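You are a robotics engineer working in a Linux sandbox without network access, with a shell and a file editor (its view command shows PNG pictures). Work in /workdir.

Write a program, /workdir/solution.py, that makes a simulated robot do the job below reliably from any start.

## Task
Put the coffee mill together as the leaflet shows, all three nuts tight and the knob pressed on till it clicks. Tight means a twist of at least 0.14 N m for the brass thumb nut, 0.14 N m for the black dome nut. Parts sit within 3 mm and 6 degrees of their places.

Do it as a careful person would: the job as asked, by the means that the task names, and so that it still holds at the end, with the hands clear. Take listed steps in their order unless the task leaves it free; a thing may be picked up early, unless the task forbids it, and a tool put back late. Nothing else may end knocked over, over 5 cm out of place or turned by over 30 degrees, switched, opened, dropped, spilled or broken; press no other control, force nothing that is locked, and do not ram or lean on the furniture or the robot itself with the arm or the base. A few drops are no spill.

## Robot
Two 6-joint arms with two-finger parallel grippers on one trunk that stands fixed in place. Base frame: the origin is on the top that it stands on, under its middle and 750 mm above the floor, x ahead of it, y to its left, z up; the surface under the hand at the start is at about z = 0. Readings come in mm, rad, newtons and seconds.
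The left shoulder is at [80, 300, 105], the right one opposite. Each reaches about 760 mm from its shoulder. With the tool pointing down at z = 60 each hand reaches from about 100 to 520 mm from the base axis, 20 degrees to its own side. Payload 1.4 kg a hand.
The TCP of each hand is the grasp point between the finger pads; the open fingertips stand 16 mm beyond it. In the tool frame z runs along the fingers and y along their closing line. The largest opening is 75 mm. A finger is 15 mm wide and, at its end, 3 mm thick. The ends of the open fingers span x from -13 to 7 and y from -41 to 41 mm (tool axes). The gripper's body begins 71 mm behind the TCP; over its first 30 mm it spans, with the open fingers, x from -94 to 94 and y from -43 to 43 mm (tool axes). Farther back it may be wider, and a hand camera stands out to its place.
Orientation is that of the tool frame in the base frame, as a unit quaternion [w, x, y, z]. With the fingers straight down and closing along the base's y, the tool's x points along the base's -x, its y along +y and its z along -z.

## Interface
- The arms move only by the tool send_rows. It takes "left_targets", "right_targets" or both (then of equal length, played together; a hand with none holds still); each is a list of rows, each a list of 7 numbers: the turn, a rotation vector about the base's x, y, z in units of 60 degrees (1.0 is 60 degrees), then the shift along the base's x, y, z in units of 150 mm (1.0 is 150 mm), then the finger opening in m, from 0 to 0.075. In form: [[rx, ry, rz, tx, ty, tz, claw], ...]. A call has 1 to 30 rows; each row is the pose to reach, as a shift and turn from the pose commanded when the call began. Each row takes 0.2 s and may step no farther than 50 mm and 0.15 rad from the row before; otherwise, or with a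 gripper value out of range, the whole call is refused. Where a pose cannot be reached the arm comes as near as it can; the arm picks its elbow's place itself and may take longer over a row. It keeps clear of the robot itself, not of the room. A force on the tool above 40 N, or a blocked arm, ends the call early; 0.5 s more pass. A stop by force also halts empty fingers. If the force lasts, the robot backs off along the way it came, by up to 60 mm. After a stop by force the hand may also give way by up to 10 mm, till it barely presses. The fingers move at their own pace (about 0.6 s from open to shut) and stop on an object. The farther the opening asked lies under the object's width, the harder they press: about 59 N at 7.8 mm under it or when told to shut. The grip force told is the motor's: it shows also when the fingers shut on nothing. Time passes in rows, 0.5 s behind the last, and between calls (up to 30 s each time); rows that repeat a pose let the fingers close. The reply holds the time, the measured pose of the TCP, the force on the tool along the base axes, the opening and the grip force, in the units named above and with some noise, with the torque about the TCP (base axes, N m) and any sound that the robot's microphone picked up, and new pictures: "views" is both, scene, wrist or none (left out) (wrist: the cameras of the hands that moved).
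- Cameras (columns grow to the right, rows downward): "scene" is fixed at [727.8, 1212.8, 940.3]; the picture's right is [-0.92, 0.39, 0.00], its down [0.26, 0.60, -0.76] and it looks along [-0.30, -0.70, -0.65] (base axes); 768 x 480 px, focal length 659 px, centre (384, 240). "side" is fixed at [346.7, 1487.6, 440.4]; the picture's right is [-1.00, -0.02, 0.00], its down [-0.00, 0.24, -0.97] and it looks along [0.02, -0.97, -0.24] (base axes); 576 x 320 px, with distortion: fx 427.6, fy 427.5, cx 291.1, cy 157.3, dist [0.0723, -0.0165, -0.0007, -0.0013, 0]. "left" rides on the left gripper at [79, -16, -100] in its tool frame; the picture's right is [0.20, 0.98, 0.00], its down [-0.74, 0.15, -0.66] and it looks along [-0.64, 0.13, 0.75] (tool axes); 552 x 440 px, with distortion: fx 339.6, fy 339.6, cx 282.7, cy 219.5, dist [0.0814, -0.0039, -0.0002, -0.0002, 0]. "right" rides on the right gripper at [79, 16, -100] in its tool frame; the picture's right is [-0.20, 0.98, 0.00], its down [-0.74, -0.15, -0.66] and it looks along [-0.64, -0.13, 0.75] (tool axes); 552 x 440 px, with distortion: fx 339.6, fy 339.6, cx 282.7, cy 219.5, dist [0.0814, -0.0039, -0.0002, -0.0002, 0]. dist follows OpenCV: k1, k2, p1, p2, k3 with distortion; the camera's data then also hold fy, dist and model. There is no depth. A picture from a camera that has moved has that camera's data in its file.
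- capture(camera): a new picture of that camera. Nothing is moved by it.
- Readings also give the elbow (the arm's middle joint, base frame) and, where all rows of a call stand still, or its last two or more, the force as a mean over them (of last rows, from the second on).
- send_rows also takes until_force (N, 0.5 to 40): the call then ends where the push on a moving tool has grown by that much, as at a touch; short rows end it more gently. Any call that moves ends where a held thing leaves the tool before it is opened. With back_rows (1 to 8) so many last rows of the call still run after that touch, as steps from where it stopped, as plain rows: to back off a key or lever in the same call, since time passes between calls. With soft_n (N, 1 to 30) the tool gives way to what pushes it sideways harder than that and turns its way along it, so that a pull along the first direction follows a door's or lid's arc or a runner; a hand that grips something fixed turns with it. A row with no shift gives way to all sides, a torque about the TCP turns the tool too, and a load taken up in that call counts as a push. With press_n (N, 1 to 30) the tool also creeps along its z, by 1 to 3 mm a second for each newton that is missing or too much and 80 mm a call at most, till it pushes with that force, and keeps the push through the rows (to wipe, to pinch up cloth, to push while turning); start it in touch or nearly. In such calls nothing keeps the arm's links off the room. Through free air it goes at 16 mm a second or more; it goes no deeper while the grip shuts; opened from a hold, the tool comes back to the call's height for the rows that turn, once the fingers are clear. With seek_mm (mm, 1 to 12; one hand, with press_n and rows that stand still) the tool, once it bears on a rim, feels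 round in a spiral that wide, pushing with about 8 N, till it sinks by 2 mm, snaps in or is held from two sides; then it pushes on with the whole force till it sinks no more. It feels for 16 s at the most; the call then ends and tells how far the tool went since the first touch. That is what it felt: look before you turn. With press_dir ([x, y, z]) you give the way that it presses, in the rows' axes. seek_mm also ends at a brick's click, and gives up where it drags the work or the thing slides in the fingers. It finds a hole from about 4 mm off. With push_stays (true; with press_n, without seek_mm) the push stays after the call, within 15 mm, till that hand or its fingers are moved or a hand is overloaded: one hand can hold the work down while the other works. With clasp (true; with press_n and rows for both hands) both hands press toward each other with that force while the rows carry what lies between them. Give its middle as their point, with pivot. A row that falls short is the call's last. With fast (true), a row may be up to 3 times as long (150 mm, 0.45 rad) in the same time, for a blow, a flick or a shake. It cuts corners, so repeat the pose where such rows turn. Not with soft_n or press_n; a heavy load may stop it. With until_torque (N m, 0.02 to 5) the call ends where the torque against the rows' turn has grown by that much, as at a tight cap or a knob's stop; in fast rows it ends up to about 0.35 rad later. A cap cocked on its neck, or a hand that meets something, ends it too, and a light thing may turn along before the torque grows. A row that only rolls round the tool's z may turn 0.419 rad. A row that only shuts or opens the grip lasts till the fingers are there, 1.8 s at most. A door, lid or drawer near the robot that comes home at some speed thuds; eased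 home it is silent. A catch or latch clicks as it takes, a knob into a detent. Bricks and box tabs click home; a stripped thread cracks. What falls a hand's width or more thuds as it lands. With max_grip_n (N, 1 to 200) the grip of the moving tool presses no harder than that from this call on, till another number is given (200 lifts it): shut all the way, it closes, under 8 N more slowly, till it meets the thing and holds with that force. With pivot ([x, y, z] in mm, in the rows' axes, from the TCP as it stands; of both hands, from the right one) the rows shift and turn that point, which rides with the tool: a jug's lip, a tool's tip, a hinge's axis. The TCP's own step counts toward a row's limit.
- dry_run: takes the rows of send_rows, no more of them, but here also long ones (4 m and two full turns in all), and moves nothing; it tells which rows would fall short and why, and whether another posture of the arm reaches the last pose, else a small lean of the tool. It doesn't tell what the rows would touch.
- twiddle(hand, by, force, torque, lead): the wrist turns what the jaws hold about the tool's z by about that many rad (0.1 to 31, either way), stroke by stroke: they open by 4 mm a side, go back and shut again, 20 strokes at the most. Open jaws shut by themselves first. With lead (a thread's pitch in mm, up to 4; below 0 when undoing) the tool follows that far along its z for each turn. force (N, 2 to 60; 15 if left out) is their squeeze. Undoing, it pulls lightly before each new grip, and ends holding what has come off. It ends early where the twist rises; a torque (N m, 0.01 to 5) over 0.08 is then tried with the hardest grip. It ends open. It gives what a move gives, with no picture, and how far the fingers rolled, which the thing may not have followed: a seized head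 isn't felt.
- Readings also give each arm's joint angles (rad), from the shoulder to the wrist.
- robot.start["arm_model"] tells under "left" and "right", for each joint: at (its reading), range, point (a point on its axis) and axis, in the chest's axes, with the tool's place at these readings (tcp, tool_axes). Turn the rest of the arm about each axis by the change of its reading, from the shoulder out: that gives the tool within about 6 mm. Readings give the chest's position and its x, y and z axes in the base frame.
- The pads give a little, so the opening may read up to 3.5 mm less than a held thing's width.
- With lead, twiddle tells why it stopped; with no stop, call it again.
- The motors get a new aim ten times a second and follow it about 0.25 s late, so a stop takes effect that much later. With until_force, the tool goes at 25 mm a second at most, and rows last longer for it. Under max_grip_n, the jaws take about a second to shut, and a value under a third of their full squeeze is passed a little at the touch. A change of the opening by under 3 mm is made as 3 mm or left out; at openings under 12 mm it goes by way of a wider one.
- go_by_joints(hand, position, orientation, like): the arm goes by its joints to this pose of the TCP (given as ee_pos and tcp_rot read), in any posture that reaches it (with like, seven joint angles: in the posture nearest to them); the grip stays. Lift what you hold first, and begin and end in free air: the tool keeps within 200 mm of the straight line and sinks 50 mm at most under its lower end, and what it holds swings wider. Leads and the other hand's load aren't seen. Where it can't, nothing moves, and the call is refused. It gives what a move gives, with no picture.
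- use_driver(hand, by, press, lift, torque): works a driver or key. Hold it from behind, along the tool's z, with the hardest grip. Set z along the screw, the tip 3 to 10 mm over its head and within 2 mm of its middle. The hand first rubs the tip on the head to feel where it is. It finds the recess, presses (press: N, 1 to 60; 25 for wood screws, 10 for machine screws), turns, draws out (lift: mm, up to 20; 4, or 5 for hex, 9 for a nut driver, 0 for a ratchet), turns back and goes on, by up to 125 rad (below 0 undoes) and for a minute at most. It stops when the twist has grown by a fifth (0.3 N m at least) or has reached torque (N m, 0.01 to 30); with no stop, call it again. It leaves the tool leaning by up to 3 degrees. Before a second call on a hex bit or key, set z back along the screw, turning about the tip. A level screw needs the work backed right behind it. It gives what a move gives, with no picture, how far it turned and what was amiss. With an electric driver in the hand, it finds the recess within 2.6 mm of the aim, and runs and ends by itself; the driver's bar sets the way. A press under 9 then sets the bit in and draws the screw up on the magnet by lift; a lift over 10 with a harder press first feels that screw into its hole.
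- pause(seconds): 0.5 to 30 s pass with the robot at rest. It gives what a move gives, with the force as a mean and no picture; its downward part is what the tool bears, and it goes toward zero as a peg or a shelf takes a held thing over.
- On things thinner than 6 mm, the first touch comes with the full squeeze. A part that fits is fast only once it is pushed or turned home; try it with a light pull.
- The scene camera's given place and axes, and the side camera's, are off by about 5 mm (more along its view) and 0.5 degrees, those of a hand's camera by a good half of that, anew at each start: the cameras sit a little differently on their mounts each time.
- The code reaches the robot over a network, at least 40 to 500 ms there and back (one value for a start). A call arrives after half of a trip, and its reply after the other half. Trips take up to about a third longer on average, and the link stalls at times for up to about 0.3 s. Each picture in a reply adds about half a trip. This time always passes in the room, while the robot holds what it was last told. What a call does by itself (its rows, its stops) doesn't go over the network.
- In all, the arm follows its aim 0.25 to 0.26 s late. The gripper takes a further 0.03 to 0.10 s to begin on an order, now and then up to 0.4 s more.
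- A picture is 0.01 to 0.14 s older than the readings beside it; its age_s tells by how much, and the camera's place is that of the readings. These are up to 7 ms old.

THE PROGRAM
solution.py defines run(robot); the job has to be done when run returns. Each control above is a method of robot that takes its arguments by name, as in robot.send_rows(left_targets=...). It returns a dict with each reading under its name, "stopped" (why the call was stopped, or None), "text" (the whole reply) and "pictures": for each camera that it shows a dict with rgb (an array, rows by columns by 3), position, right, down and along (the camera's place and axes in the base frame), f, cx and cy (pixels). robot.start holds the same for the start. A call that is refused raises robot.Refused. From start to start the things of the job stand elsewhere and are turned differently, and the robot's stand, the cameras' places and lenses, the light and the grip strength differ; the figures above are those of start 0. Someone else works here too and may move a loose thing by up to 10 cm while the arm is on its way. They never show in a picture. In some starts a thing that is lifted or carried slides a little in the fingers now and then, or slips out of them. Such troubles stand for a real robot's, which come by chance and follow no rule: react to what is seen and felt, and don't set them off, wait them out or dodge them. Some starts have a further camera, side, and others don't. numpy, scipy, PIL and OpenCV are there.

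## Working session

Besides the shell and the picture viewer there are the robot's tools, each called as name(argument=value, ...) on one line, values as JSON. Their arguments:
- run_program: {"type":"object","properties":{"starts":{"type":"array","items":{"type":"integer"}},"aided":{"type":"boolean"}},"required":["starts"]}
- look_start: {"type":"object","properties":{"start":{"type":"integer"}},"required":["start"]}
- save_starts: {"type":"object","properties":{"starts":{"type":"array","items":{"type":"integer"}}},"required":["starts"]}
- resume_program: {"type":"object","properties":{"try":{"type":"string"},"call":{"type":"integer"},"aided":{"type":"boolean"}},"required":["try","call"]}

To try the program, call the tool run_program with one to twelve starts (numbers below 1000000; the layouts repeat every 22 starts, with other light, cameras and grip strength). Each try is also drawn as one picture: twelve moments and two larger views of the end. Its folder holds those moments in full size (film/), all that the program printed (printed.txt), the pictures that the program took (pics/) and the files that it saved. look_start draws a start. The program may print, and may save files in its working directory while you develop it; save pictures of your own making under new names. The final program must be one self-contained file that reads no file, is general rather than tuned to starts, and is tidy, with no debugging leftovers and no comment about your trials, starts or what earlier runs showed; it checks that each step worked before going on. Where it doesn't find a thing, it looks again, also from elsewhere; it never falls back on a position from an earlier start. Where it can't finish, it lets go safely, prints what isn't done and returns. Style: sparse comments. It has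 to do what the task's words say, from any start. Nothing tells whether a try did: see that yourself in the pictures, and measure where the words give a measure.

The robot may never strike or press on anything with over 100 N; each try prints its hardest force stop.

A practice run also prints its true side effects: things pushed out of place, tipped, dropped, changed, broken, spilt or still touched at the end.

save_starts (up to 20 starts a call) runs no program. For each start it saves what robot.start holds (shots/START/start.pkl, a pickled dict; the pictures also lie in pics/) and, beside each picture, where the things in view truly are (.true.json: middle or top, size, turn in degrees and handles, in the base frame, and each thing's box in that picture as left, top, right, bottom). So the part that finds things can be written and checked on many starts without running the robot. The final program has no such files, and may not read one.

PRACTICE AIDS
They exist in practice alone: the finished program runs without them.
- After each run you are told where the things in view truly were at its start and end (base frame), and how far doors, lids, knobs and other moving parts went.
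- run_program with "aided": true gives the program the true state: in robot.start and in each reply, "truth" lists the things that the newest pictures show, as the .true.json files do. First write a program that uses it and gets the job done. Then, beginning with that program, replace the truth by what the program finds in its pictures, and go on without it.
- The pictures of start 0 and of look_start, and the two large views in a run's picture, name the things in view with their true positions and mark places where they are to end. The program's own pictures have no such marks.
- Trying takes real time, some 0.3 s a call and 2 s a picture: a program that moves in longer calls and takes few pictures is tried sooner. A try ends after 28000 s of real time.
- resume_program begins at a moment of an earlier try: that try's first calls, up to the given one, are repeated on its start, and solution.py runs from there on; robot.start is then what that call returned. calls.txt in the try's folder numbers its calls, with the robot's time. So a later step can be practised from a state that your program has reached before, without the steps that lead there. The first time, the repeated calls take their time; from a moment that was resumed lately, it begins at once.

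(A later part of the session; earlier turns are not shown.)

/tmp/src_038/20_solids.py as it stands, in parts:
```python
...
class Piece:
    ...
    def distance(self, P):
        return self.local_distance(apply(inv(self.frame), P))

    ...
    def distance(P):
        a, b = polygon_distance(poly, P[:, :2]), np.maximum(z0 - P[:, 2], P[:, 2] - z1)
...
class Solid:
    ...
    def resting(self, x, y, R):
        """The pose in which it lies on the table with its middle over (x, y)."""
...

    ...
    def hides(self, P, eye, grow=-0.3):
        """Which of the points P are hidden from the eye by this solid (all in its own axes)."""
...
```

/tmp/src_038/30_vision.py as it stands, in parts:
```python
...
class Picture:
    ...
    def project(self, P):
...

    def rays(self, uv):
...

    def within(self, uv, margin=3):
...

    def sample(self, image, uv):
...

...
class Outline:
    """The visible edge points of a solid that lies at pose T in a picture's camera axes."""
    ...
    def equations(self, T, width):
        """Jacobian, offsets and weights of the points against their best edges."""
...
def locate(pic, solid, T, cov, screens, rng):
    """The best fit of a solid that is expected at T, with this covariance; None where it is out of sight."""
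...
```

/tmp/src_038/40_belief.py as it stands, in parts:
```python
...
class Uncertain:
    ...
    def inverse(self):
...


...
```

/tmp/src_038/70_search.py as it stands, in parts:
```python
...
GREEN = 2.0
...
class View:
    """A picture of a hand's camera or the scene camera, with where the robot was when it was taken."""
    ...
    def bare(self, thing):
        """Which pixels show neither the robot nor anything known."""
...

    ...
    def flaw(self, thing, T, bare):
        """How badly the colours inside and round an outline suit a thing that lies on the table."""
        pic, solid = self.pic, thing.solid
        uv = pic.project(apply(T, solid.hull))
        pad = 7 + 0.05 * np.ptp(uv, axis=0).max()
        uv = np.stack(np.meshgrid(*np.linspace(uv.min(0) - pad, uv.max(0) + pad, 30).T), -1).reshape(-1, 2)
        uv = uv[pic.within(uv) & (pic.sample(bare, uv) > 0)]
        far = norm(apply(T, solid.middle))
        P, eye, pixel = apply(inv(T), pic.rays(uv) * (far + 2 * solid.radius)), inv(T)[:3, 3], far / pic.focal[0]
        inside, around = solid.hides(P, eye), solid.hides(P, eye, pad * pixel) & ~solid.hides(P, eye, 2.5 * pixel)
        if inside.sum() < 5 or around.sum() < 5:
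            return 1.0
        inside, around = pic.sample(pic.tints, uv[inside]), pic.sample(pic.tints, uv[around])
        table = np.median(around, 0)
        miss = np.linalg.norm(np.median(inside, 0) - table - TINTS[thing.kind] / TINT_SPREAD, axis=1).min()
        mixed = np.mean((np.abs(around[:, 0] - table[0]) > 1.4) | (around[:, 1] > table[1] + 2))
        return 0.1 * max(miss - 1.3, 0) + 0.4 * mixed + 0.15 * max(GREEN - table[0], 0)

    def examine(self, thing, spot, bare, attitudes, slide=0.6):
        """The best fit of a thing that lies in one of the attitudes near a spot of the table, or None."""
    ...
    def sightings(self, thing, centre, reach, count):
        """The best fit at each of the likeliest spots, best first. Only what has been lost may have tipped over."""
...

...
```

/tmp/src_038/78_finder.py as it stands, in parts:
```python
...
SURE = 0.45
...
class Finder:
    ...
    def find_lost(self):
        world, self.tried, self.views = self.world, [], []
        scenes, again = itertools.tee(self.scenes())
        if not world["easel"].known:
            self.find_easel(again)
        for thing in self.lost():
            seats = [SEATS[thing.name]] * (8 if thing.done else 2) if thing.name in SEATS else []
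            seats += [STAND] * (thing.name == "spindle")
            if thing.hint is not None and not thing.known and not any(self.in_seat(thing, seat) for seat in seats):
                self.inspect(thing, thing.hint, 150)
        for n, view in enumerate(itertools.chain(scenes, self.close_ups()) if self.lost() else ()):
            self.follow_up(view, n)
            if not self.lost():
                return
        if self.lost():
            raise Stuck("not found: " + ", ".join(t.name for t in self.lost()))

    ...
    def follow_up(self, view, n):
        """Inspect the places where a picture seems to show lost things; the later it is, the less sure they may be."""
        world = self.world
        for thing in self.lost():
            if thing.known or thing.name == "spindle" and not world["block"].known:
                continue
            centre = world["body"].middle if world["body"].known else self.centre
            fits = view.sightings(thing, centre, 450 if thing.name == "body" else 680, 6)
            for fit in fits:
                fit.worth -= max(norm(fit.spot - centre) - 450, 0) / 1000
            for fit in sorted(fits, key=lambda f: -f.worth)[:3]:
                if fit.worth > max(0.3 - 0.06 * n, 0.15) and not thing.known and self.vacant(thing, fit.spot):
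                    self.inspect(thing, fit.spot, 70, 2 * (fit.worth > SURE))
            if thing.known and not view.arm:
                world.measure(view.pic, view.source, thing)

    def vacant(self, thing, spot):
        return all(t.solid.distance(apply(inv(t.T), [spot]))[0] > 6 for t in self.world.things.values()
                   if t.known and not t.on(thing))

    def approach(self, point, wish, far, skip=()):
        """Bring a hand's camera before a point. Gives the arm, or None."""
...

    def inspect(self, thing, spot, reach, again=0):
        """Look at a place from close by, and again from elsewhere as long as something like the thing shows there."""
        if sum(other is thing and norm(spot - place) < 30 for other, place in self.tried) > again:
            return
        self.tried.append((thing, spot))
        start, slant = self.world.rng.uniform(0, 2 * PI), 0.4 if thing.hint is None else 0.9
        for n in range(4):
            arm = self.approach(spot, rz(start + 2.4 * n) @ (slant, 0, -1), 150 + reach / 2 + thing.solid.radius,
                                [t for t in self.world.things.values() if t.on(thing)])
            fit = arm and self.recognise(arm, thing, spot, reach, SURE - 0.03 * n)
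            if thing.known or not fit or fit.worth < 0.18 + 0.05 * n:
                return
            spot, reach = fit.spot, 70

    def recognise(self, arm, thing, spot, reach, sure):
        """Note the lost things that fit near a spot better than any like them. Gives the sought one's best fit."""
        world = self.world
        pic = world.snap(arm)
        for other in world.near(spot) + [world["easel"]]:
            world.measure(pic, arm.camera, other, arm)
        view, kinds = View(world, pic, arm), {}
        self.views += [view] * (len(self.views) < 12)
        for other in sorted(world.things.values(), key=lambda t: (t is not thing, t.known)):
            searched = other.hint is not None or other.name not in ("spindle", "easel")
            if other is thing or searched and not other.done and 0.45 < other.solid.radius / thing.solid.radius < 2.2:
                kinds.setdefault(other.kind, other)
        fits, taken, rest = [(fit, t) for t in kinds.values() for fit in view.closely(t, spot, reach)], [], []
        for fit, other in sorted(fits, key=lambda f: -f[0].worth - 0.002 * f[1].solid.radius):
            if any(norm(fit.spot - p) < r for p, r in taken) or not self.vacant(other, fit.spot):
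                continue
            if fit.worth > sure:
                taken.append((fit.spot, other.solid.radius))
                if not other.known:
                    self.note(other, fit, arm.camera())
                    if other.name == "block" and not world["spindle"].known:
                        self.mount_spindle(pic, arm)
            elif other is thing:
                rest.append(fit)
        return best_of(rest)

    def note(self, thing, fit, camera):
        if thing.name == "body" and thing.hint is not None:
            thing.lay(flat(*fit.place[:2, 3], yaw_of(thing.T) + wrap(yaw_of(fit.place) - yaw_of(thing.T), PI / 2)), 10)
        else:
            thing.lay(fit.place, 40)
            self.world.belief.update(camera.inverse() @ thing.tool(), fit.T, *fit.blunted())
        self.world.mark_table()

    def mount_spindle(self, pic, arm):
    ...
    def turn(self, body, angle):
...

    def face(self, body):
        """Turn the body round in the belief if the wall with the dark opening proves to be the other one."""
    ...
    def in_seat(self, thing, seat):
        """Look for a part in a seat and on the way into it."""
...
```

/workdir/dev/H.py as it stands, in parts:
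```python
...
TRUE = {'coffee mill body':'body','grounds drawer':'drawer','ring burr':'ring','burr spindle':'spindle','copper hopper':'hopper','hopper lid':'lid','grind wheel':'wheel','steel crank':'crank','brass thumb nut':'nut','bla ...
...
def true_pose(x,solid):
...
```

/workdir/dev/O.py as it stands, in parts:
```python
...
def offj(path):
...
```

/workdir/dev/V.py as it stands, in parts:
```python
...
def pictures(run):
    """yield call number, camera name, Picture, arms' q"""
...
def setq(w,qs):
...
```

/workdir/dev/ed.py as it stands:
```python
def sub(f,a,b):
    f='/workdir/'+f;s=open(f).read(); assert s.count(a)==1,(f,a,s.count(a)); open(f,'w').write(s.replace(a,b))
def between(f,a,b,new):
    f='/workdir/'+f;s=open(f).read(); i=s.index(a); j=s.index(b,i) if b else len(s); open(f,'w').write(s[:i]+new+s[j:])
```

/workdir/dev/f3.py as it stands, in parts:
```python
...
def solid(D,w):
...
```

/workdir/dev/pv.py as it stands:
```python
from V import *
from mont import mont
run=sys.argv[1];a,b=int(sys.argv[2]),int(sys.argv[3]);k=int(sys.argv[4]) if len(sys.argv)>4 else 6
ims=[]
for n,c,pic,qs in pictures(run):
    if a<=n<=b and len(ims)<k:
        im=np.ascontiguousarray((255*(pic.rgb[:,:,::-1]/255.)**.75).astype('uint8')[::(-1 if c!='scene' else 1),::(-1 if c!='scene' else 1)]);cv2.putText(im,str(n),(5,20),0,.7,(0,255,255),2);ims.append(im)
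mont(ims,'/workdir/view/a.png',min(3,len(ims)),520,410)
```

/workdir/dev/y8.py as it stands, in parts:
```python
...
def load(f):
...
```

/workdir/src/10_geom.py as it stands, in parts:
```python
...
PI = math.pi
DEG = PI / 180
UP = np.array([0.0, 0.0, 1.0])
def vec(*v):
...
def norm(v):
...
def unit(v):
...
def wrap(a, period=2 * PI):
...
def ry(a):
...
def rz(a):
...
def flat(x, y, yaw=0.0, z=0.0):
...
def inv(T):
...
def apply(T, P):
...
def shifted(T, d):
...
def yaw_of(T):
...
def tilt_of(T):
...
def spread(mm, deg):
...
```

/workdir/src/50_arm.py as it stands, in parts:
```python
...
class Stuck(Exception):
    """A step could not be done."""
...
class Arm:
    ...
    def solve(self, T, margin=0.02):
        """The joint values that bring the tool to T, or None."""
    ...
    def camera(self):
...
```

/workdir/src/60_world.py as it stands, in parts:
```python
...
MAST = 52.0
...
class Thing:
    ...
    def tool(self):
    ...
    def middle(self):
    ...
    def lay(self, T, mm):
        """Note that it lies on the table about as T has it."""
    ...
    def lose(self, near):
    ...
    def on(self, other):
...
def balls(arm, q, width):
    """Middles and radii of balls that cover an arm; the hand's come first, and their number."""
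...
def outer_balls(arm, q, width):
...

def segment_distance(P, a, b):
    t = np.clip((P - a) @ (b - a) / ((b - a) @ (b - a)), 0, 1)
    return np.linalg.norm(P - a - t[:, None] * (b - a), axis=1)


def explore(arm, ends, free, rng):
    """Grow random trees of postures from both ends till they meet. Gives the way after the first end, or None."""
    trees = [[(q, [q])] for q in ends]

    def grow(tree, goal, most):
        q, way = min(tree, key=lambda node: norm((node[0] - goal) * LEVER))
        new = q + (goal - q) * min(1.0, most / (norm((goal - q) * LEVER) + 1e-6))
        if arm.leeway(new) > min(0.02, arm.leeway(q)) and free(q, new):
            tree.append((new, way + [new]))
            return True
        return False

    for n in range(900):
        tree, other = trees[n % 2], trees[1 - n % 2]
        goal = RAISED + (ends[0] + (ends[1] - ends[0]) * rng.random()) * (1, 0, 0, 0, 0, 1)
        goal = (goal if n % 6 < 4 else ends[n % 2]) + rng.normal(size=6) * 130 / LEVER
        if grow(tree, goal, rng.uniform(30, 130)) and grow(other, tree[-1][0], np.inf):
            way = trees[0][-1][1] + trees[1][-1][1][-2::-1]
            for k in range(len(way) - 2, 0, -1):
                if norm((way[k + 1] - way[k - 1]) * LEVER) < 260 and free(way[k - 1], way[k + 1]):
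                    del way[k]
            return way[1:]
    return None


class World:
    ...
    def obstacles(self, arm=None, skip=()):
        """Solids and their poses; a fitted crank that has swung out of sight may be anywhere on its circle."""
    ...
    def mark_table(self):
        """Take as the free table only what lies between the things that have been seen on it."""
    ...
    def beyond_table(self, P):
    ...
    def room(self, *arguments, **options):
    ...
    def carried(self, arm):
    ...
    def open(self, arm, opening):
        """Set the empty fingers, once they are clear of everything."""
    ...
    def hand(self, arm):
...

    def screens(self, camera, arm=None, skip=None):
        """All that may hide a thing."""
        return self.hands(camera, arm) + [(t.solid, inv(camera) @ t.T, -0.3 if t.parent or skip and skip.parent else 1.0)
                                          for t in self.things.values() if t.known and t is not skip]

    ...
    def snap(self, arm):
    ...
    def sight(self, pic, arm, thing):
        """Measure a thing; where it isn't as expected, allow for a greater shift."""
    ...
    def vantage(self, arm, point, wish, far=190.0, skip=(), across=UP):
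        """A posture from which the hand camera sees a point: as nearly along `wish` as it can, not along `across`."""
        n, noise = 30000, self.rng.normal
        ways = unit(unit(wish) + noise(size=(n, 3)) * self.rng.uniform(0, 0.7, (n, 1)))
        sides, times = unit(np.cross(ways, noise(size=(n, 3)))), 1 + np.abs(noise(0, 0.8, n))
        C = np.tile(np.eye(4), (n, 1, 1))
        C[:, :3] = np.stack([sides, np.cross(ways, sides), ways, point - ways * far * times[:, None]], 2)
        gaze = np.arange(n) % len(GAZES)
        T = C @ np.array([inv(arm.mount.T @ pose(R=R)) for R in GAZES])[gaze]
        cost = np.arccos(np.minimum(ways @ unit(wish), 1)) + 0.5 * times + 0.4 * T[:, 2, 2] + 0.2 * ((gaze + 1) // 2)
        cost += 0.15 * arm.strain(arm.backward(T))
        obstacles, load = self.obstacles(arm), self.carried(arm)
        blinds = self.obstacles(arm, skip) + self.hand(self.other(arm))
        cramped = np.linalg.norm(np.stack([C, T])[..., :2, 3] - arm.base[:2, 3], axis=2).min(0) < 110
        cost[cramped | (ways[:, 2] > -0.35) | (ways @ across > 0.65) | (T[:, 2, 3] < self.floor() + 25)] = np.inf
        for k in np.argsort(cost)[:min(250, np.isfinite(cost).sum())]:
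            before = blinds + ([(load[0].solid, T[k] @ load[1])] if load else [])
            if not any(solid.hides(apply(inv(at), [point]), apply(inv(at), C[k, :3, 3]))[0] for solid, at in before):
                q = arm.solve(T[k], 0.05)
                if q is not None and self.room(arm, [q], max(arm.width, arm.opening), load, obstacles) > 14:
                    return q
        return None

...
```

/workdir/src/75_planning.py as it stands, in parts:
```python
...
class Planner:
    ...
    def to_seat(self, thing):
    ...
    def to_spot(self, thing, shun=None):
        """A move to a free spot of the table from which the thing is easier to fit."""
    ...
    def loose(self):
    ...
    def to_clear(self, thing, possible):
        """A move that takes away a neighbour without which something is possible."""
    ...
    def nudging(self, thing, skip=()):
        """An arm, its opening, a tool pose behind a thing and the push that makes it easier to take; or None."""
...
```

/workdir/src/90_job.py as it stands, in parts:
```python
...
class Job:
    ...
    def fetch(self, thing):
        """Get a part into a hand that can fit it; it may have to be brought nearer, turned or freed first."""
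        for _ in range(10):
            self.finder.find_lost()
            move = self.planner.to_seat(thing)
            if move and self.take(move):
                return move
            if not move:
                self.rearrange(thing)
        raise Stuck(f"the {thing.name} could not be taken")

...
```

View /workdir/view/a.png

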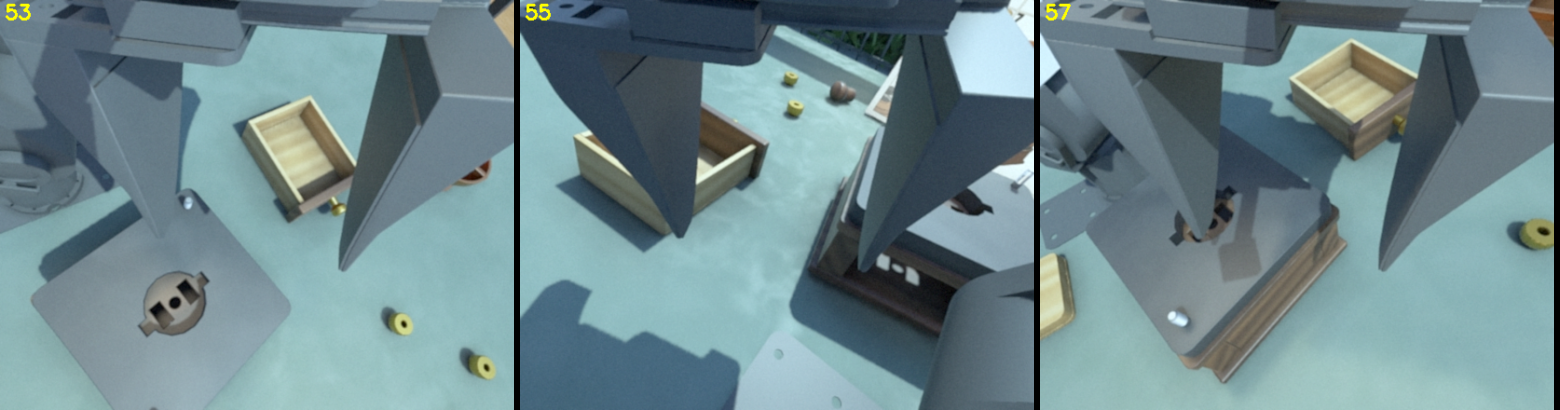

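```bash
cd /workdir/dev; python - <<'E'
from ed import *
sub('src/60_world.py','''def segment_distance(P, a, b):''','''def blocked(P, eye, shape):
    """Which of the points P are hidden from the eye by one of some balls."""
    return np.array([np.any(segment_distance(shape[:, :3], p, eye) < shape[:, 3]) for p in P])


def segment_distance(P, a, b):''')
sub('src/60_world.py','''    def screens(self, camera, arm=None, skip=None):''','''    def trunk(self, arm):
        """Balls for all of the robot that may hide something from a hand's camera, save that hand."""
        other = self.other(arm)
        columns = [(*a.base[:2, 3], z, 52) for a in self.arms for z in (0, 50, 105)] + [(0, 0, z, MAST) for z in (0, 40)]
        return np.vstack([columns, outer_balls(other, other.q, other.width)])

    def screens(self, camera, arm=None, skip=None):''')
E
cat > n6.py <<'E'
from V import *
import glob
D=[]
for f in sorted(glob.glob('/workdir/runs/03[128]_*/ck_survey.pkl')):
    run=f.split('/')[-2];lay=int(run.split('start')[1])%22
    S=pickle.load(open(f,'rb'));w,P=offj(run+'/ck_survey.pkl');body=w['body']
    tr=[x for x in layouts.LAY[lay] if TRUE.get(x['name'])=='body'][0];ty=yaw_of(true_pose(tr,body.solid))
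    flip=abs(wrap(ty-yaw_of(body.T)))>PI/2
    last=[]
    for n,c,pic,qs in pictures(run):
        if n>S['n']: break
        last=(last+[(n,c,pic,dict(qs))])[-2:]
    for n,c,pic,qs in last:
        if c=='scene': continue
        setq(w,qs);arm=w.left if c=='left' else w.right
        U=arm.camera().inverse()@body.tool()
        fit=locate(pic,body.solid,U.T,w.belief.spread(U)+spread(3,2),w.screens(arm.camera().T,arm,body),w.rng)
        if not fit: print(run,n,'nofit');continue
        T=fit.T@flat(0,0,PI*flip)
        scr=[(s,t,g) for s,t,g in w.screens(arm.camera().T,arm,body)]
        side=1 if inv(T)[1,3]>0 else -1   # -1: front
        cam=arm.camera().T
        def seen(Q):
            C=apply(T,Q);ok=pic.within(pic.project(C))&~blocked(apply(cam,C),cam[:3,3],w.trunk(arm))
            for s,t,g in scr: ok&=~s.hides(apply(inv(t),C),inv(t)[:3,3],g+1)
            return ok&~body.solid.hides(Q+(0,side*1.5,0),inv(T)[:3,3])
        def light(Q): return pic.sample(pic.tone,pic.project(apply(T,Q))[:,None])[:,0].mean(1)
        A=np.array([(s*x,65*side,z) for s in (1,-1) for z in np.arange(16,49,4) for x in (50,53)]);B=A*1.;B[:,0]-=np.sign(A[:,0])*10.5
        ok=seen(A)&seen(B);d=(light(A)-light(B))[ok]
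        inn=np.array([(x,65*side,z) for x in range(-40,41,8) for z in np.arange(16,49,4)]);oi=seen(inn)
        wide=np.median(light(A)[seen(A)])-np.median(light(inn)[oi]) if oi.any() and seen(A).any() else np.nan
        marks=[]
        for TT in (T,T@flat(0,0,PI)):
            line=Outline(pic,body.solid,TT,scr,1500)
            sel=(line.P[:,2]<54)&((np.abs(line.P[:,0])<47)|(line.P[:,2]<10))&~blocked(apply(cam@TT,line.P),cam[:3,3],w.trunk(arm))
            marks.append(line.weight[sel]@(line.equations(TT,1.2)[2][sel]-0.35))
        print(run,n,'FRONT' if side<0 else 'back ','cos %.2f'%abs(unit(inv(T)[:3,3]-(0,65*side,35))[1]),'n %2d'%ok.sum(),'med %.2f'%(np.median(d) if len(d) else np.nan),'wide %.2f'%wide,'edges %.0f'%(marks[0]-marks[1]),'flip' if flip else '',flush=True)
E
timeout 570 python n6.py > /tmp/face.txt 2>&1; grep FRONT /tmp/face.txt | awk '{print $1,$2,$5,$7,$9,$11,$13,$14}' | sort -k5 -n | head -24 | column -c 200; echo; grep back /tmp/face.txt | awk '{print $1,$2,$5,$7,$9,$11,$13,$14}' | sort -k5 -n -r| head -16 | column -c 200; grep -v -E "FRONT|back" /tmp/face.txt | head; wc -l /tmp/face.txt
```

```text
72 /tmp/face.txtbash: column: command not found
bash: column: command not found
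```

```bash
echo FRONT; grep FRONT /tmp/face.txt | awk '{print substr($1,10),$5,$7,$9,$11,$13,$14}' | sort -k4 -n | paste - - -; echo BACK; grep back /tmp/face.txt | awk '{print substr($1,10),$5,$7,$9,$11,$13,$14}' | sort -k4 -n -r| paste - - -
```

```text
FRONT
273 0.28 20 -0.09 -0.04 366 	317 0.15 0 nan nan 0 	295 0.27 36 0.15 0.06 240 
293 0.47 36 0.20 -0.02 258 	312 0.67 10 0.23 0.17 42 flip	303 0.64 26 0.28 0.08 414 
290 0.63 33 0.30 0.28 84 	305 0.74 36 0.39 0.35 123 	266 0.76 36 0.43 0.52 247 
292 0.67 18 0.43 0.41 140 	308 0.76 36 0.43 0.52 256 	272 0.72 31 0.45 0.49 167 
283 0.76 36 0.45 0.42 165 	276 0.73 36 0.46 0.35 168 	309 0.76 36 0.46 0.46 150 
267 0.74 36 0.47 0.52 267 	288 0.76 36 0.47 0.54 279 	296 0.74 36 0.48 0.41 117 
323 0.53 36 0.49 0.39 129 	269 0.77 36 0.50 0.40 201 	321 0.62 36 0.53 0.45 175 
328 0.73 36 0.53 0.46 112 	281 0.52 36 0.54 0.38 194 	320 0.69 36 0.56 0.44 200 
326 0.55 36 0.56 0.37 120 	285 0.33 36 0.58 0.45 298 	287 0.70 36 0.58 0.59 197 
286 0.72 36 0.59 0.59 246 	297 0.58 36 0.61 0.54 256 	307 0.35 36 0.62 0.45 73 
314 0.61 35 0.62 0.33 370 	270 0.39 36 0.63 0.49 203 	278 0.54 36 0.66 0.63 276 
311 0.74 36 0.66 0.58 291 	324 0.58 36 0.73 0.65 327 	289 0.76 36 0.76 0.83 306 
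BACK
293 0.71 36 0.04 0.07 -8 	281 0.73 18 0.03 0.01 35 	278 0.76 36 0.03 0.05 32 
295 0.76 36 0.02 0.03 -1 	276 0.53 36 0.02 0.01 101 	328 0.43 36 0.01 -0.14 -55 
317 0.76 36 0.01 0.03 25 	308 0.68 36 0.01 -0.00 194 	288 0.75 36 0.01 0.00 176 
314 0.53 36 0.00 0.02 -7 	312 0.34 36 -0.00 -0.05 -51 flip	305 0.55 36 -0.00 -0.05 139 
303 0.73 0 nan nan 54 	296 0.12 32 -0.00 0.02 17 	267 0.76 36 0.00 -0.01 46 
266 0.62 36 -0.00 -0.01 141 	324 0.77 36 -0.01 -0.02 37 	292 0.67 14 -0.01 -0.05 39 
289 0.73 36 -0.01 0.01 63 	286 0.70 36 -0.01 0.01 133 	283 0.35 36 -0.01 -0.02 -20 
269 0.16 34 -0.01 -0.02 16 	320 0.46 36 -0.02 -0.19 -44 	311 0.66 36 -0.02 -0.01 41 
309 0.74 36 -0.02 0.01 8 	297 0.72 36 -0.02 -0.04 107 	273 0.76 36 -0.02 -0.02 3 
326 0.75 36 -0.03 -0.12 55 	307 0.76 36 -0.03 -0.03 85 	287 0.74 36 -0.03 -0.02 211 
321 0.76 36 -0.04 -0.06 69 	285 0.77 36 -0.04 -0.02 87 	323 0.76 36 -0.05 -0.06 167 
290 0.52 36 -0.06 -0.06 85 	272 0.77 36 -0.06 -0.11 50 	270 0.71 15 -0.07 -0.06 46 
```

```bash
cd /workdir/dev; python - <<'E'
from ed import *
between('src/78_finder.py','    def face(self, body):','    def in_seat(','''    def face(self, body):
        """Turn the body round in the belief if the wall with the dark opening proves to be the other one."""
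        vote = 0.0
        for aside, side in itertools.product((0, 0.5, -0.5), (-1, 1)):
            out = rz(aside) @ body.T[:3, 1] * side
            arm = abs(vote) < 0.17 and self.approach(apply(body.T, (0, 75 * side, 35)), -out - 0.9 * UP, 230)
            vote += side * self.opening(arm, body, side) if arm else 0
        if not vote:
            raise Stuck("the body's front cannot be made out")
        if vote > 0:
            self.turn(body, PI)

    def opening(self, arm, body, side):
        """Above zero if a wall is darker between the jambs that the opening would have, else below."""
        world, pic = self.world, self.world.snap(arm)
        fit, camera = world.sight(pic, arm, body), arm.camera().T
        facing = fit and unit(inv(fit.T)[:3, 3] - (0, 65 * side, 35))[1] * side
        if not fit or facing < 0.32:
            return 0.0
        C = apply(fit.T, [(s * (x - inward), 65 * side, z) for inward in (0, 10.5) for s in (1, -1) for x in (50, 53)
                          for z in range(16, 49, 4)])
        seen = pic.within(pic.project(C)) & ~blocked(apply(camera, C), camera[:3, 3], world.trunk(arm))
        for solid, T, grow in world.screens(camera, arm, body):
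            seen &= ~solid.hides(apply(inv(T), C), inv(T)[:3, 3], grow + 1)
        jamb, inner = pic.sample(pic.tone, pic.project(C)).mean(1).reshape(2, -1)
        darker = (jamb - inner)[seen.reshape(2, -1).all(0)]
        if len(darker) < 6:
            return 0.0
        return (np.clip(np.median(darker), 0, 0.35) - 0.1) * min(1, len(darker) / 16) * min(1, facing / 0.5)

''')
E
grep -n "def sample" -A5 ../src/30_vision.py
```

```text
44:    def sample(self, image, uv):
45-        grid = uv.reshape(len(uv), -1, 2).astype(np.float32)
46-        out = cv2.remap(image, grid, None, cv2.INTER_LINEAR, borderMode=cv2.BORDER_REPLICATE)
47-        return out.reshape(uv.shape[:-1] + image.shape[2:])
48-
49-    @functools.lru_cache(1)
```

```bash
cd /workdir; grep -nE "LOST|note|NOTHING|recognise|follow_up|TROUBLE|to_seat|to_spot|nudging" runs/038_start311/log.txt | sed -n '/TROUBLE/,$p' | cut -c1-170 | head -40; cd dev; python pv.py 038_start311 508 556 12 >/dev/null; python - <<'E'
from V import *
print([(n,c) for n,c,p,q in pictures('038_start311') if 500<n<560])
w,P=offj('038_start311/ck_nut1.pkl');print(w['body'].T[:3,3],w.table.points[w.table.vertices].round().tolist())
E
```

```text
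195:!! TROUBLE Stuck('the ring does not go in') call 282 work advance advance fit insert
203:  to_seat ring left w42 lean12 q[-0.85 -0.2   2.38  0.73 -0.03  0.02]
211:!! TROUBLE Stuck('the ring slipped out of the fingers') call 308 work advance advance fit insert fetch take line follow play <genexpr> send send
212:  lose ('LOST', 'ring', array([201., 138.,  55.]))
216:  note ('ring', 'worth 0.73', array([206., 140.,  11.]), 'yaw 28 tilt 0', None)
217:  to_seat ring left w42 lean6 q[-0.77 -0.1   2.29  0.83  0.02  0.48]
242:  to_seat spindle left w10 lean18 q[-1.31 -0.34  2.26  0.87 -0.03  0.04]
264:  to_seat hopper left w19 lean24 q[0.59 0.47 1.52 0.84 0.31 0.78]
298:  to_seat nut 1 left w22 lean12 q[-0.4  -0.34  2.51  0.76  0.06  0.4 ]
349:  to_seat nut 2 left w22 lean18 q[ 0.26  0.43  1.71  0.71 -0.17 -0.55]
355:!! TROUBLE Stuck('the nut 2 slipped out of the fingers') call 508 work advance advance fit_nut insert fetch take line follow play <genexpr> send send
356:  lose ('LOST', 'nut 2', array([454., 395.,  46.]))
358:  recognise ('nut 2', None, 512)
359:  inspect ('NOTHING', 'nut 2', array([454., 395.,  46.]), None, 512)
360:  follow_up (0, ['nut 2'], 515, 'real 1597')
363:  recognise ('nut 2', None, 521)
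364:  inspect ('NOTHING', 'nut 2', array([534., 391.,  11.]), None, 521)
365:  inspect ('NOTHING', 'nut 2', array([-68., -68.,  10.]), None, 522)
366:  follow_up (1, ['nut 2'], 522, 'real 1618')
367:  inspect ('NOTHING', 'nut 2', array([-102., -151.,   11.]), None, 527)
369:  recognise ('nut 2', None, 529)
370:  inspect ('NOTHING', 'nut 2', array([577., 440.,  11.]), None, 529)
371:  follow_up (2, ['nut 2'], 529, 'real 1639')
372:  follow_up (3, ['nut 2'], 529, 'real 1644')
373:  inspect ('NOTHING', 'nut 2', array([427., 362.,   6.]), None, 530)
374:  follow_up (4, ['nut 2'], 530, 'real 1653')
375:  inspect ('NOTHING', 'nut 2', array([899., 719.,  10.]), None, 530)
376:  note ('nut 2', 'worth 0.46', array([704., 645.,  11.]), 'yaw 75 tilt 90', None)
377:  follow_up (5, [], 532, 'real 1667')
378:  to_seat none nut 2
379:  to_spot none nut 2
380:  nudging ('nut 2', '725/27/74', 'left', 0.0, 'lean', 59.99999999999999, array([710.33, 648.4 ,   9.6 ]), array([-111.15,  -64.17,    0.  ]))
387:  lose ('LOST', 'nut 2', array([704., 645.,  11.]))
388:  recognise ('nut 2', np.float64(0.19), 545)
389:  recognise ('nut 2', np.float64(0.36), 548)
390:  recognise ('nut 2', np.float64(0.36), 551)
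391:  note ('nut 2', 'worth 0.56', array([771., 794.,  11.]), 'yaw 107 tilt 90', None)
392:  to_seat none nut 2
393:  to_spot none nut 2
394:!! TROUBLE Stuck('the nut 2 is out of reach') call 553 work advance advance fit_nut insert fetch rearrangeTraceback (most recent call last):
  File "<stdin>", line 1, in <module>
  File "/workdir/dev/V.py", line 2, in <module>
    import json,re,layouts
ModuleNotFoundError: No module named 'layouts'
```

View /workdir/view/a.png

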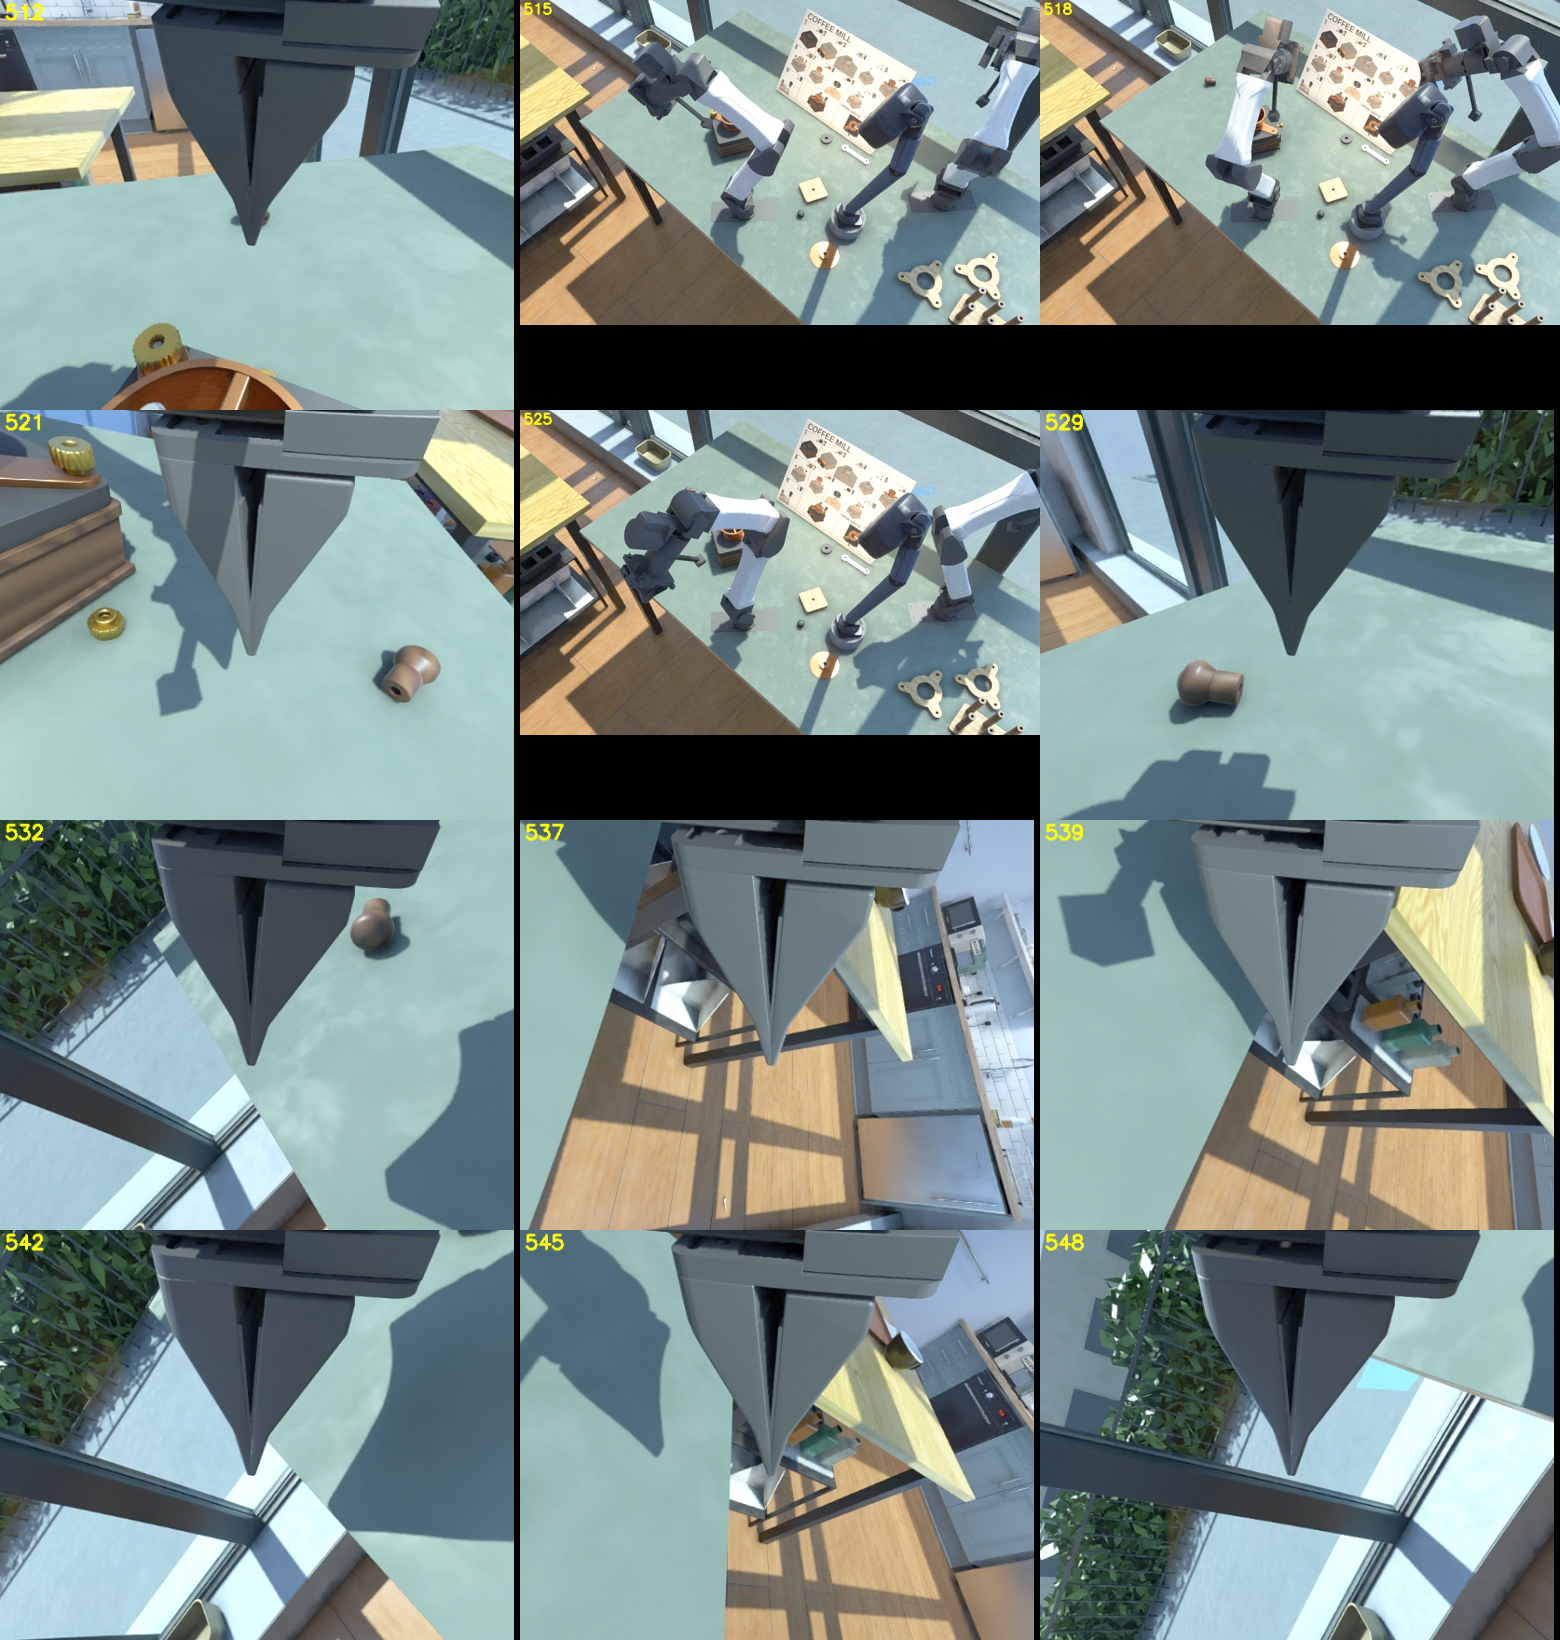

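```bash
cd /workdir/dev; python - <<'E'
from ed import *
between('src/60_world.py','''        for k in np.argsort(cost)[:min(250''','''        return None

    def wake''','''        order = np.argsort(cost)[:min(4000, np.isfinite(cost).sum())]
        for solid, at in blinds:
            order = order[~solid.hides(apply(inv(at), C[order, :3, 3]), apply(inv(at), point))]
        for k in order[:250]:
            at = load and inv(T[k] @ load[1])
            if load and load[0].solid.hides(apply(at, [point]), apply(at, C[k, :3, 3]))[0]:
                continue
            q = None if blocked([point], C[k, :3, 3], trunk)[0] else arm.solve(T[k], 0.05)
            if q is not None and self.room(arm, [q], max(arm.width, arm.opening), load, obstacles) > 14:
                return q
''')
sub('src/60_world.py','''        obstacles, load = self.obstacles(arm), self.carried(arm)
        blinds''','''        obstacles, load, trunk = self.obstacles(arm), self.carried(arm), self.trunk(arm)
        blinds''')
sub('src/60_world.py','''        """Balls for all of the robot that may hide something from a hand's camera, save that hand."""
        other = self.other(arm)
        columns = [(*a.base[:2, 3], z, 52) for a in self.arms for z in (0, 50, 105)] + [(0, 0, z, MAST) for z in (0, 40)]
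        return np.vstack([columns, outer_balls(other, other.q, other.width)])
''','''        """Balls for the columns that may hide something from a hand's camera."""
        return np.array([(*a.base[:2, 3], z, 52) for a in self.arms for z in (0, 50, 105)] + [(0, 0, 20, MAST)])
''')
sub('src/60_world.py','def trunk(self, arm):','def trunk(self):')
sub('src/60_world.py','self.trunk(arm)','self.trunk()')
sub('src/78_finder.py','world.trunk(arm)','world.trunk()')
sub('src/78_finder.py','''                self.inspect(thing, thing.hint, 150)
''','''                self.inspect(thing, thing.hint * (1, 1, 0) + 10 * UP, 150, sides=3)
''')
between('src/78_finder.py','    def inspect(','    def recognise(','''    def inspect(self, thing, spot, reach, again=0, sides=1):
        """Look at a place from close by and from several sides; more often while something like the thing shows."""
        if sum(other is thing and norm(spot - place) < 30 for other, place in self.tried) > again:
            return
        self.tried.append((thing, spot))
        start, slant = self.world.rng.uniform(0, 2 * PI), 0.4 if thing.hint is None else 0.9
        skip = [t for t in self.world.things.values() if t.on(thing) or not self.vacant(thing, spot, [t])]
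        for n in range(3 + sides):
            arm = self.approach(spot, rz(start + 2.4 * n) @ (slant, 0, -1), 150 + reach / 2 + thing.solid.radius, skip)
            fit = arm and self.recognise(arm, thing, spot, reach, SURE - 0.03 * min(n, 3))
            if fit and fit.worth > 0.18 + 0.05 * n:
                spot, reach = fit.spot, 70
            elif arm:
                sides -= 1
            if thing.known or not sides:
                return

''')
sub('src/78_finder.py','''    def vacant(self, thing, spot):
        return all(t.solid.distance(apply(inv(t.T), [spot]))[0] > 6 for t in self.world.things.values()
                   if t.known and not t.on(thing))
''','''    def vacant(self, thing, spot, others=None):
        return all(t.solid.distance(apply(inv(t.T), [spot]))[0] > 6 for t in others or self.world.things.values()
                   if t.known and not t.on(thing))

    def plausible(self, thing, spot):
        """Whether a thing can lie at a spot: one that has been seen before is not far from the others."""
        return self.vacant(thing, spot) and (thing.hint is None or self.world.beyond_table(spot) < 170)
''')
sub('src/78_finder.py','''            for fit in sorted(fits, key=lambda f: -f.worth)[:3]:
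                if fit.worth > max(0.3 - 0.06 * n, 0.15) and not thing.known and self.vacant(thing, fit.spot):
''','''            for fit in sorted((f for f in fits if self.plausible(thing, f.spot)), key=lambda f: -f.worth)[:3]:
                if fit.worth > max(0.3 - 0.06 * n, 0.15) and not thing.known:
''')
sub('src/78_finder.py','or not self.vacant(other, fit.spot):','or not self.plausible(other, fit.spot):')
sub('src/78_finder.py','''        self.world.mark_table()
''','''        if thing.hint is None:
            self.world.mark_table()
''')
E
grep -n "hint" ../src/*.py | grep -v "^../src/78" | cut -c1-150
cat > n7.py <<'E'
from V import *
run='038_start311';w,P=offj(run+'/ck_nut1.pkl');t=w['nut 2'];t.lose(vec(454,395,46))
flaw0=View.flaw
def flaw(s,thing,T,bare):
    pic,solid=s.pic,thing.solid
    uv = pic.project(apply(T, solid.hull))
    pad = 7 + 0.05 * np.ptp(uv, axis=0).max()
    uv = np.stack(np.meshgrid(*np.linspace(uv.min(0) - pad, uv.max(0) + pad, 30).T), -1).reshape(-1, 2)
    uv = uv[pic.within(uv) & (pic.sample(bare, uv) > 0)]
    far = norm(apply(T, solid.middle))
    Pp, eye, pixel = apply(inv(T), pic.rays(uv) * (far + 2 * solid.radius)), inv(T)[:3, 3], far / pic.focal[0]
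    around = solid.hides(Pp, eye, pad * pixel) & ~solid.hides(Pp, eye, 2.5 * pixel)
    g=np.median(np.hypot(*(pic.sample(pic.tone,uv[around]+d).mean(1)-pic.sample(pic.tone,uv[around]-d).mean(1) for d in np.eye(2)))) if around.sum()>4 else -1
    G[tuple(T[:3,3].round(3))]=g
    return flaw0(s,thing,T,bare)
View.flaw=flaw;G={}
for n,c,pic,qs in pictures(run):
    if n in (515,518,521,529,532,542,548,551,553):
        setq(w,qs)
        for a in w.arms:a.width=0
        v=View(w,pic,None if c=='scene' else w.left)
        print(n,[(round(f.worth,2),f.spot[:2].round().tolist(),round(float(G[tuple(f.T[:3,3].round(3))]),3)) for f in v.sightings(t,w['body'].middle,680,6)],flush=True)
for run in ('038_start308','038_start320','032_start303'):
  w,P=offj(run+'/ck_survey.pkl')
  for n,c,pic,qs in pictures(run):
    if n>40: break
    if c=='scene' or n%3==0:
        setq(w,qs);v=View(w,pic,None if c=='scene' else getattr(w,c));o=[]
        for t in P.loose():
            T=inv(v.camera)@t.T
            if T[2,3]>30 and pic.within(pic.project(apply(T,t.solid.middle))):
                f=v.examine(t,t.middle[:2],v.bare(t),[t.T[:3,:3]])
                if f and f.worth>.3: o.append('%s %.3f'%(t.name,G[tuple(f.T[:3,3].round(3))]))
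        print(run,n,c,*o,flush=True)
E
python n7.py
```

```text
../src/60_world.py:18:        self.slack, self.hint, self.fast = ON_TABLE, None, False
../src/60_world.py:54:        self.known, self.hint = False, near
../src/70_search.py:157:            lay = thing.hint is not None and thing.hint[2] < solid.radius
../src/70_search.py:166:        stances = solid.stances[:1 if thing.hint is None else None]
515 [(np.float64(0.36), [-169.0, -127.0], 0.057), (np.float64(0.27), [839.0, 611.0], 0.187), (np.float64(0.2), [628.0, 379.0], 0.019), (np.float64(0.17), [504.0, 295.0], 0.018), (np.float64(0.16), [482.0, 277.0], 0.014), (np.float64(0.12), [551.0, 332.0], 0.016)]
518 [(np.float64(0.44), [-68.0, -68.0], 0.038), (np.float64(0.36), [-169.0, -128.0], 0.059), (np.float64(0.32), [-191.0, -62.0], 0.018), (np.float64(0.25), [-111.0, -129.0], 0.015), (np.float64(0.2), [355.0, 414.0], 0.027), (np.float64(0.13), [326.0, 428.0], 0.017)]
521 [(np.float64(0.49), [425.0, 364.0], 0.017), (np.float64(0.05), [587.0, 798.0], 0.042), (np.float64(-0.0), [476.0, 800.0], 0.012), (np.float64(-0.05), [609.0, 728.0], 0.08), (np.float64(-0.19), [615.0, 684.0], 0.024), (np.float64(-0.48), [473.0, 830.0], 0.033)]
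529 [(np.float64(0.53), [891.0, 714.0], 0.072), (np.float64(0.25), [658.0, 637.0], 0.02), (np.float64(0.12), [675.0, 622.0], 0.022), (np.float64(0.11), [928.0, 142.0], 0.035), (np.float64(0.06), [907.0, 169.0], 0.052), (np.float64(0.05), [1024.0, 129.0], 0.074)]
532 [(np.float64(0.43), [710.0, 648.0], 0.014), (np.float64(0.35), [932.0, 401.0], 0.07), (np.float64(0.24), [744.0, 704.0], 0.005), (np.float64(0.1), [951.0, 334.0], 0.082), (np.float64(0.09), [975.0, 257.0], 0.124), (np.float64(0.06), [925.0, 360.0], 0.044)]
542 [(np.float64(0.44), [696.0, 629.0], 0.193), (np.float64(0.43), [775.0, 700.0], 0.007), (np.float64(0.22), [708.0, 674.0], 0.024), (np.float64(0.22), [1062.0, 387.0], 0.091), (np.float64(0.08), [975.0, 306.0], 0.11), (np.float64(-0.04), [641.0, 671.0], 0.018)]
548 [(np.float64(0.42), [726.0, 659.0], 0.05), (np.float64(0.41), [691.0, 631.0], 0.04), (np.float64(0.38), [744.0, 692.0], 0.038), (np.float64(0.32), [777.0, 715.0], 0.007), (np.float64(0.22), [726.0, 706.0], 0.015), (np.float64(0.13), [665.0, 643.0], 0.008)]
551 [(np.float64(0.31), [760.0, 754.0], 0.043), (np.float64(0.1), [799.0, 654.0], 0.022), (np.float64(0.09), [774.0, 627.0], 0.026), (np.float64(0.07), [661.0, 814.0], 0.067), (np.float64(-0.02), [789.0, 648.0], 0.024), (np.float64(-0.09), [708.0, 742.0], 0.116)]
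553 [(np.float64(0.62), [782.0, 798.0], 0.034), (np.float64(0.49), [706.0, 736.0], 0.026), (np.float64(0.41), [813.0, 761.0], 0.017), (np.float64(0.34), [763.0, 753.0], 0.013), (np.float64(0.31), [648.0, 691.0], 0.07), (np.float64(0.24), [649.0, 735.0], 0.08)]
038_start308 7 scene drawer 0.020 hopper 0.015 lid 0.014 crank 0.016 ring 0.019 wheel 0.016 knob 0.020 dome 0.016 nut 1 0.021 nut 2 0.031
038_start308 9 left nut 2 0.021
038_start308 12 left drawer 0.012
038_start308 30 left drawer 0.010 knob 0.020
038_start308 33 left nut 1 0.020
038_start308 39 left drawer 0.011 nut 1 0.012
038_start320 7 scene drawer 0.024 hopper 0.017 lid 0.010 ring 0.012 knob 0.033 dome 0.023 nut 1 0.025 nut 2 0.023
038_start320 9 left drawer 0.012 hopper 0.012 knob 0.013 nut 1 0.017
038_start320 15 left lid 0.011 crank 0.013 ring 0.012
038_start320 27 left knob 0.017 nut 2 0.023
038_start320 30 left dome 0.030
038_start320 36 left drawer 0.011 nut 1 0.018
032_start303 7 scene drawer 0.033 hopper 0.016 lid 0.024 crank 0.016 ring 0.017 wheel 0.024 knob 0.020 dome 0.033 nut 1 0.019 nut 2 0.015
032_start303 9 left ring 0.023
032_start303 12 left drawer 0.018 knob 0.048 nut 2 0.022
032_start303 21 left ring 0.021 wheel 0.053
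032_start303 27 left crank 0.029 wheel 0.053 dome 0.040
032_start303 33 left nut 1 0.027
032_start303 38 scene drawer 0.033 hopper 0.016 lid 0.024 crank 0.017 ring 0.022 wheel 0.025 knob 0.021 dome 0.033 nut 1 0.019 nut 2 0.019
```

```bash
cd /workdir/dev; python - <<'E'
from ed import *
sub('src/70_search.py','''        inside, around = pic.sample(pic.tints, uv[inside]), pic.sample(pic.tints, uv[around])
''','''        slopes = [(pic.sample(pic.tone, uv[around] + d) - pic.sample(pic.tone, uv[around] - d)).mean(1) for d in np.eye(2)]
        busy = max(np.median(np.hypot(*slopes)) - 0.045, 0)
        inside, around = pic.sample(pic.tints, uv[inside]), pic.sample(pic.tints, uv[around])
''')
sub('src/70_search.py',"+ 0.15 * max(GREEN - table[0], 0)","+ 0.15 * max(GREEN - table[0], 0) + 2.5 * busy")
sub('src/90_job.py','''            if not move:
                raise Stuck(f"the {thing.name} is out of reach")''','''            if not move:
                thing.lose(thing.middle)
                raise Stuck(f"the {thing.name} is out of reach")''')
sub('src/78_finder.py','''                self.inspect(thing, thing.hint * (1, 1, 0) + 10 * UP, 150, sides=3)''','''                self.inspect(thing, vec(*thing.hint[:2], thing.solid.middle[2]), 150, sides=3)''')
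E
sed -n '/^def restore/,/^def [a-q]/p' H.py | head -20
cat > n8.py <<'E'
from V import *
import time
for run,xy in (('038_start311',(427,362)),('038_start317',(648,206))):
    w,P=offj(run+'/ck_nut1.pkl');t=w['nut 2'];t.lay(t.solid.resting(*xy,ry(PI)),2)
    for k in range(5):
        t0=time.time();m=P.to_seat(t)
        if m: print('seat',m.arm.name);break
        m=P.to_spot(t) or P.to_clear(t,P.can_take)
        if m: print(run,m.thing.name,m.arm.name,m.goal[:3,3].round(),tilt_of(m.goal)/DEG,time.time()-t0);m.thing.lay(m.goal,2);continue
        for P.whim in (0,.5,1,2):
            r=P.nudging(t);print(run,P.whim,r and (r[0].name,r[1],r[2][:3,3],r[3]),time.time()-t0)
            if r: break
        P.whim=0
        if not r: break
        t.lay(shifted(t.T,r[3]*.6),2)
E
python n8.py
```

```text
def restore(robot,path):
    S=pickle.load(open(path,'rb')); r=Proxy(robot,S['n']); st=pickle.load(open(os.path.dirname(path)+'/start.pkl','rb')); pickle.dump(st,open('start.pkl','wb'))
    r.start=st; w=World(r); w.belief.cov=S['cov'][:6*NODES,:6*NODES].copy()
    for n,(T,x) in zip(w.belief.nodes,S['nodes']): n.T,n.total=T,x
    by={**w.things,'left':w.left,'right':w.right,None:None}
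    for k,(p,kn,d,sl) in S['things'].items(): t=w[k]; t.parent,t.known,t.done,t.slack=by[p],kn,d,sl
    for a,(q,aim,b,v,o,h,g) in zip(w.arms,S['arms']):
        if 'left_ee_pos' in robot.start: a.read(robot.start)
        else: a.width=max(o,20)
        a.q,a.aim,a.bias,a.visited,a.opening,a.held,(a.held_width,a.load)=q,aim,b,v,o,by[h],g
    return w
def fresh(robot):
038_start311 0 ('left', 0.0, array([430.06, 328.38,  14.92]), array([  0.  , 143.88,   0.  ])) 23.09458827972412
038_start311 0 ('left', 0.0, array([398.17, 465.15,  14.7 ]), array([124.  , -71.59,   0.  ])) 3.6102492809295654
038_start311 0 ('left', 0.0, array([484.4 , 434.95,  14.7 ]), array([  71.94, -124.6 ,    0.  ])) 1.4907798767089844
038_start311 0 ('left', 0.0, array([535.59, 364.28,  14.7 ]), array([ 20.6 , -76.89,   0.  ])) 1.5311861038208008
038_start311 0 ('left', 0.0, array([556.16, 250.15,  14.82]), array([ 0. , 79.6,  0. ])) 1.4971227645874023
038_start317 0 None 36.6465847492218
038_start317 0.5 ('left', 0.0, array([673.09, 198.37,  13.06]), array([-138.98,   37.24,    0.  ])) 37.17647051811218
038_start317 0 ('left', 0.0, array([579.31, 199.57,  14.93]), array([-39.44,  68.31,   0.  ])) 1.8077528476715088
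038_start317 0 ('left', 0.0, array([548.97, 302.35,  14.82]), array([ -28.18, -105.17,    0.  ])) 1.9439988136291504
038_start317 0 ('left', 0.0, array([547.71, 230.6 ,  14.82]), array([-102.25, -102.25,    0.  ])) 3.859055995941162
038_start317 0 ('left', 0.0, array([479.9 , 174.76,  14.7 ]), array([-39.62, -68.62,   0.  ])) 2.319664478302002
```

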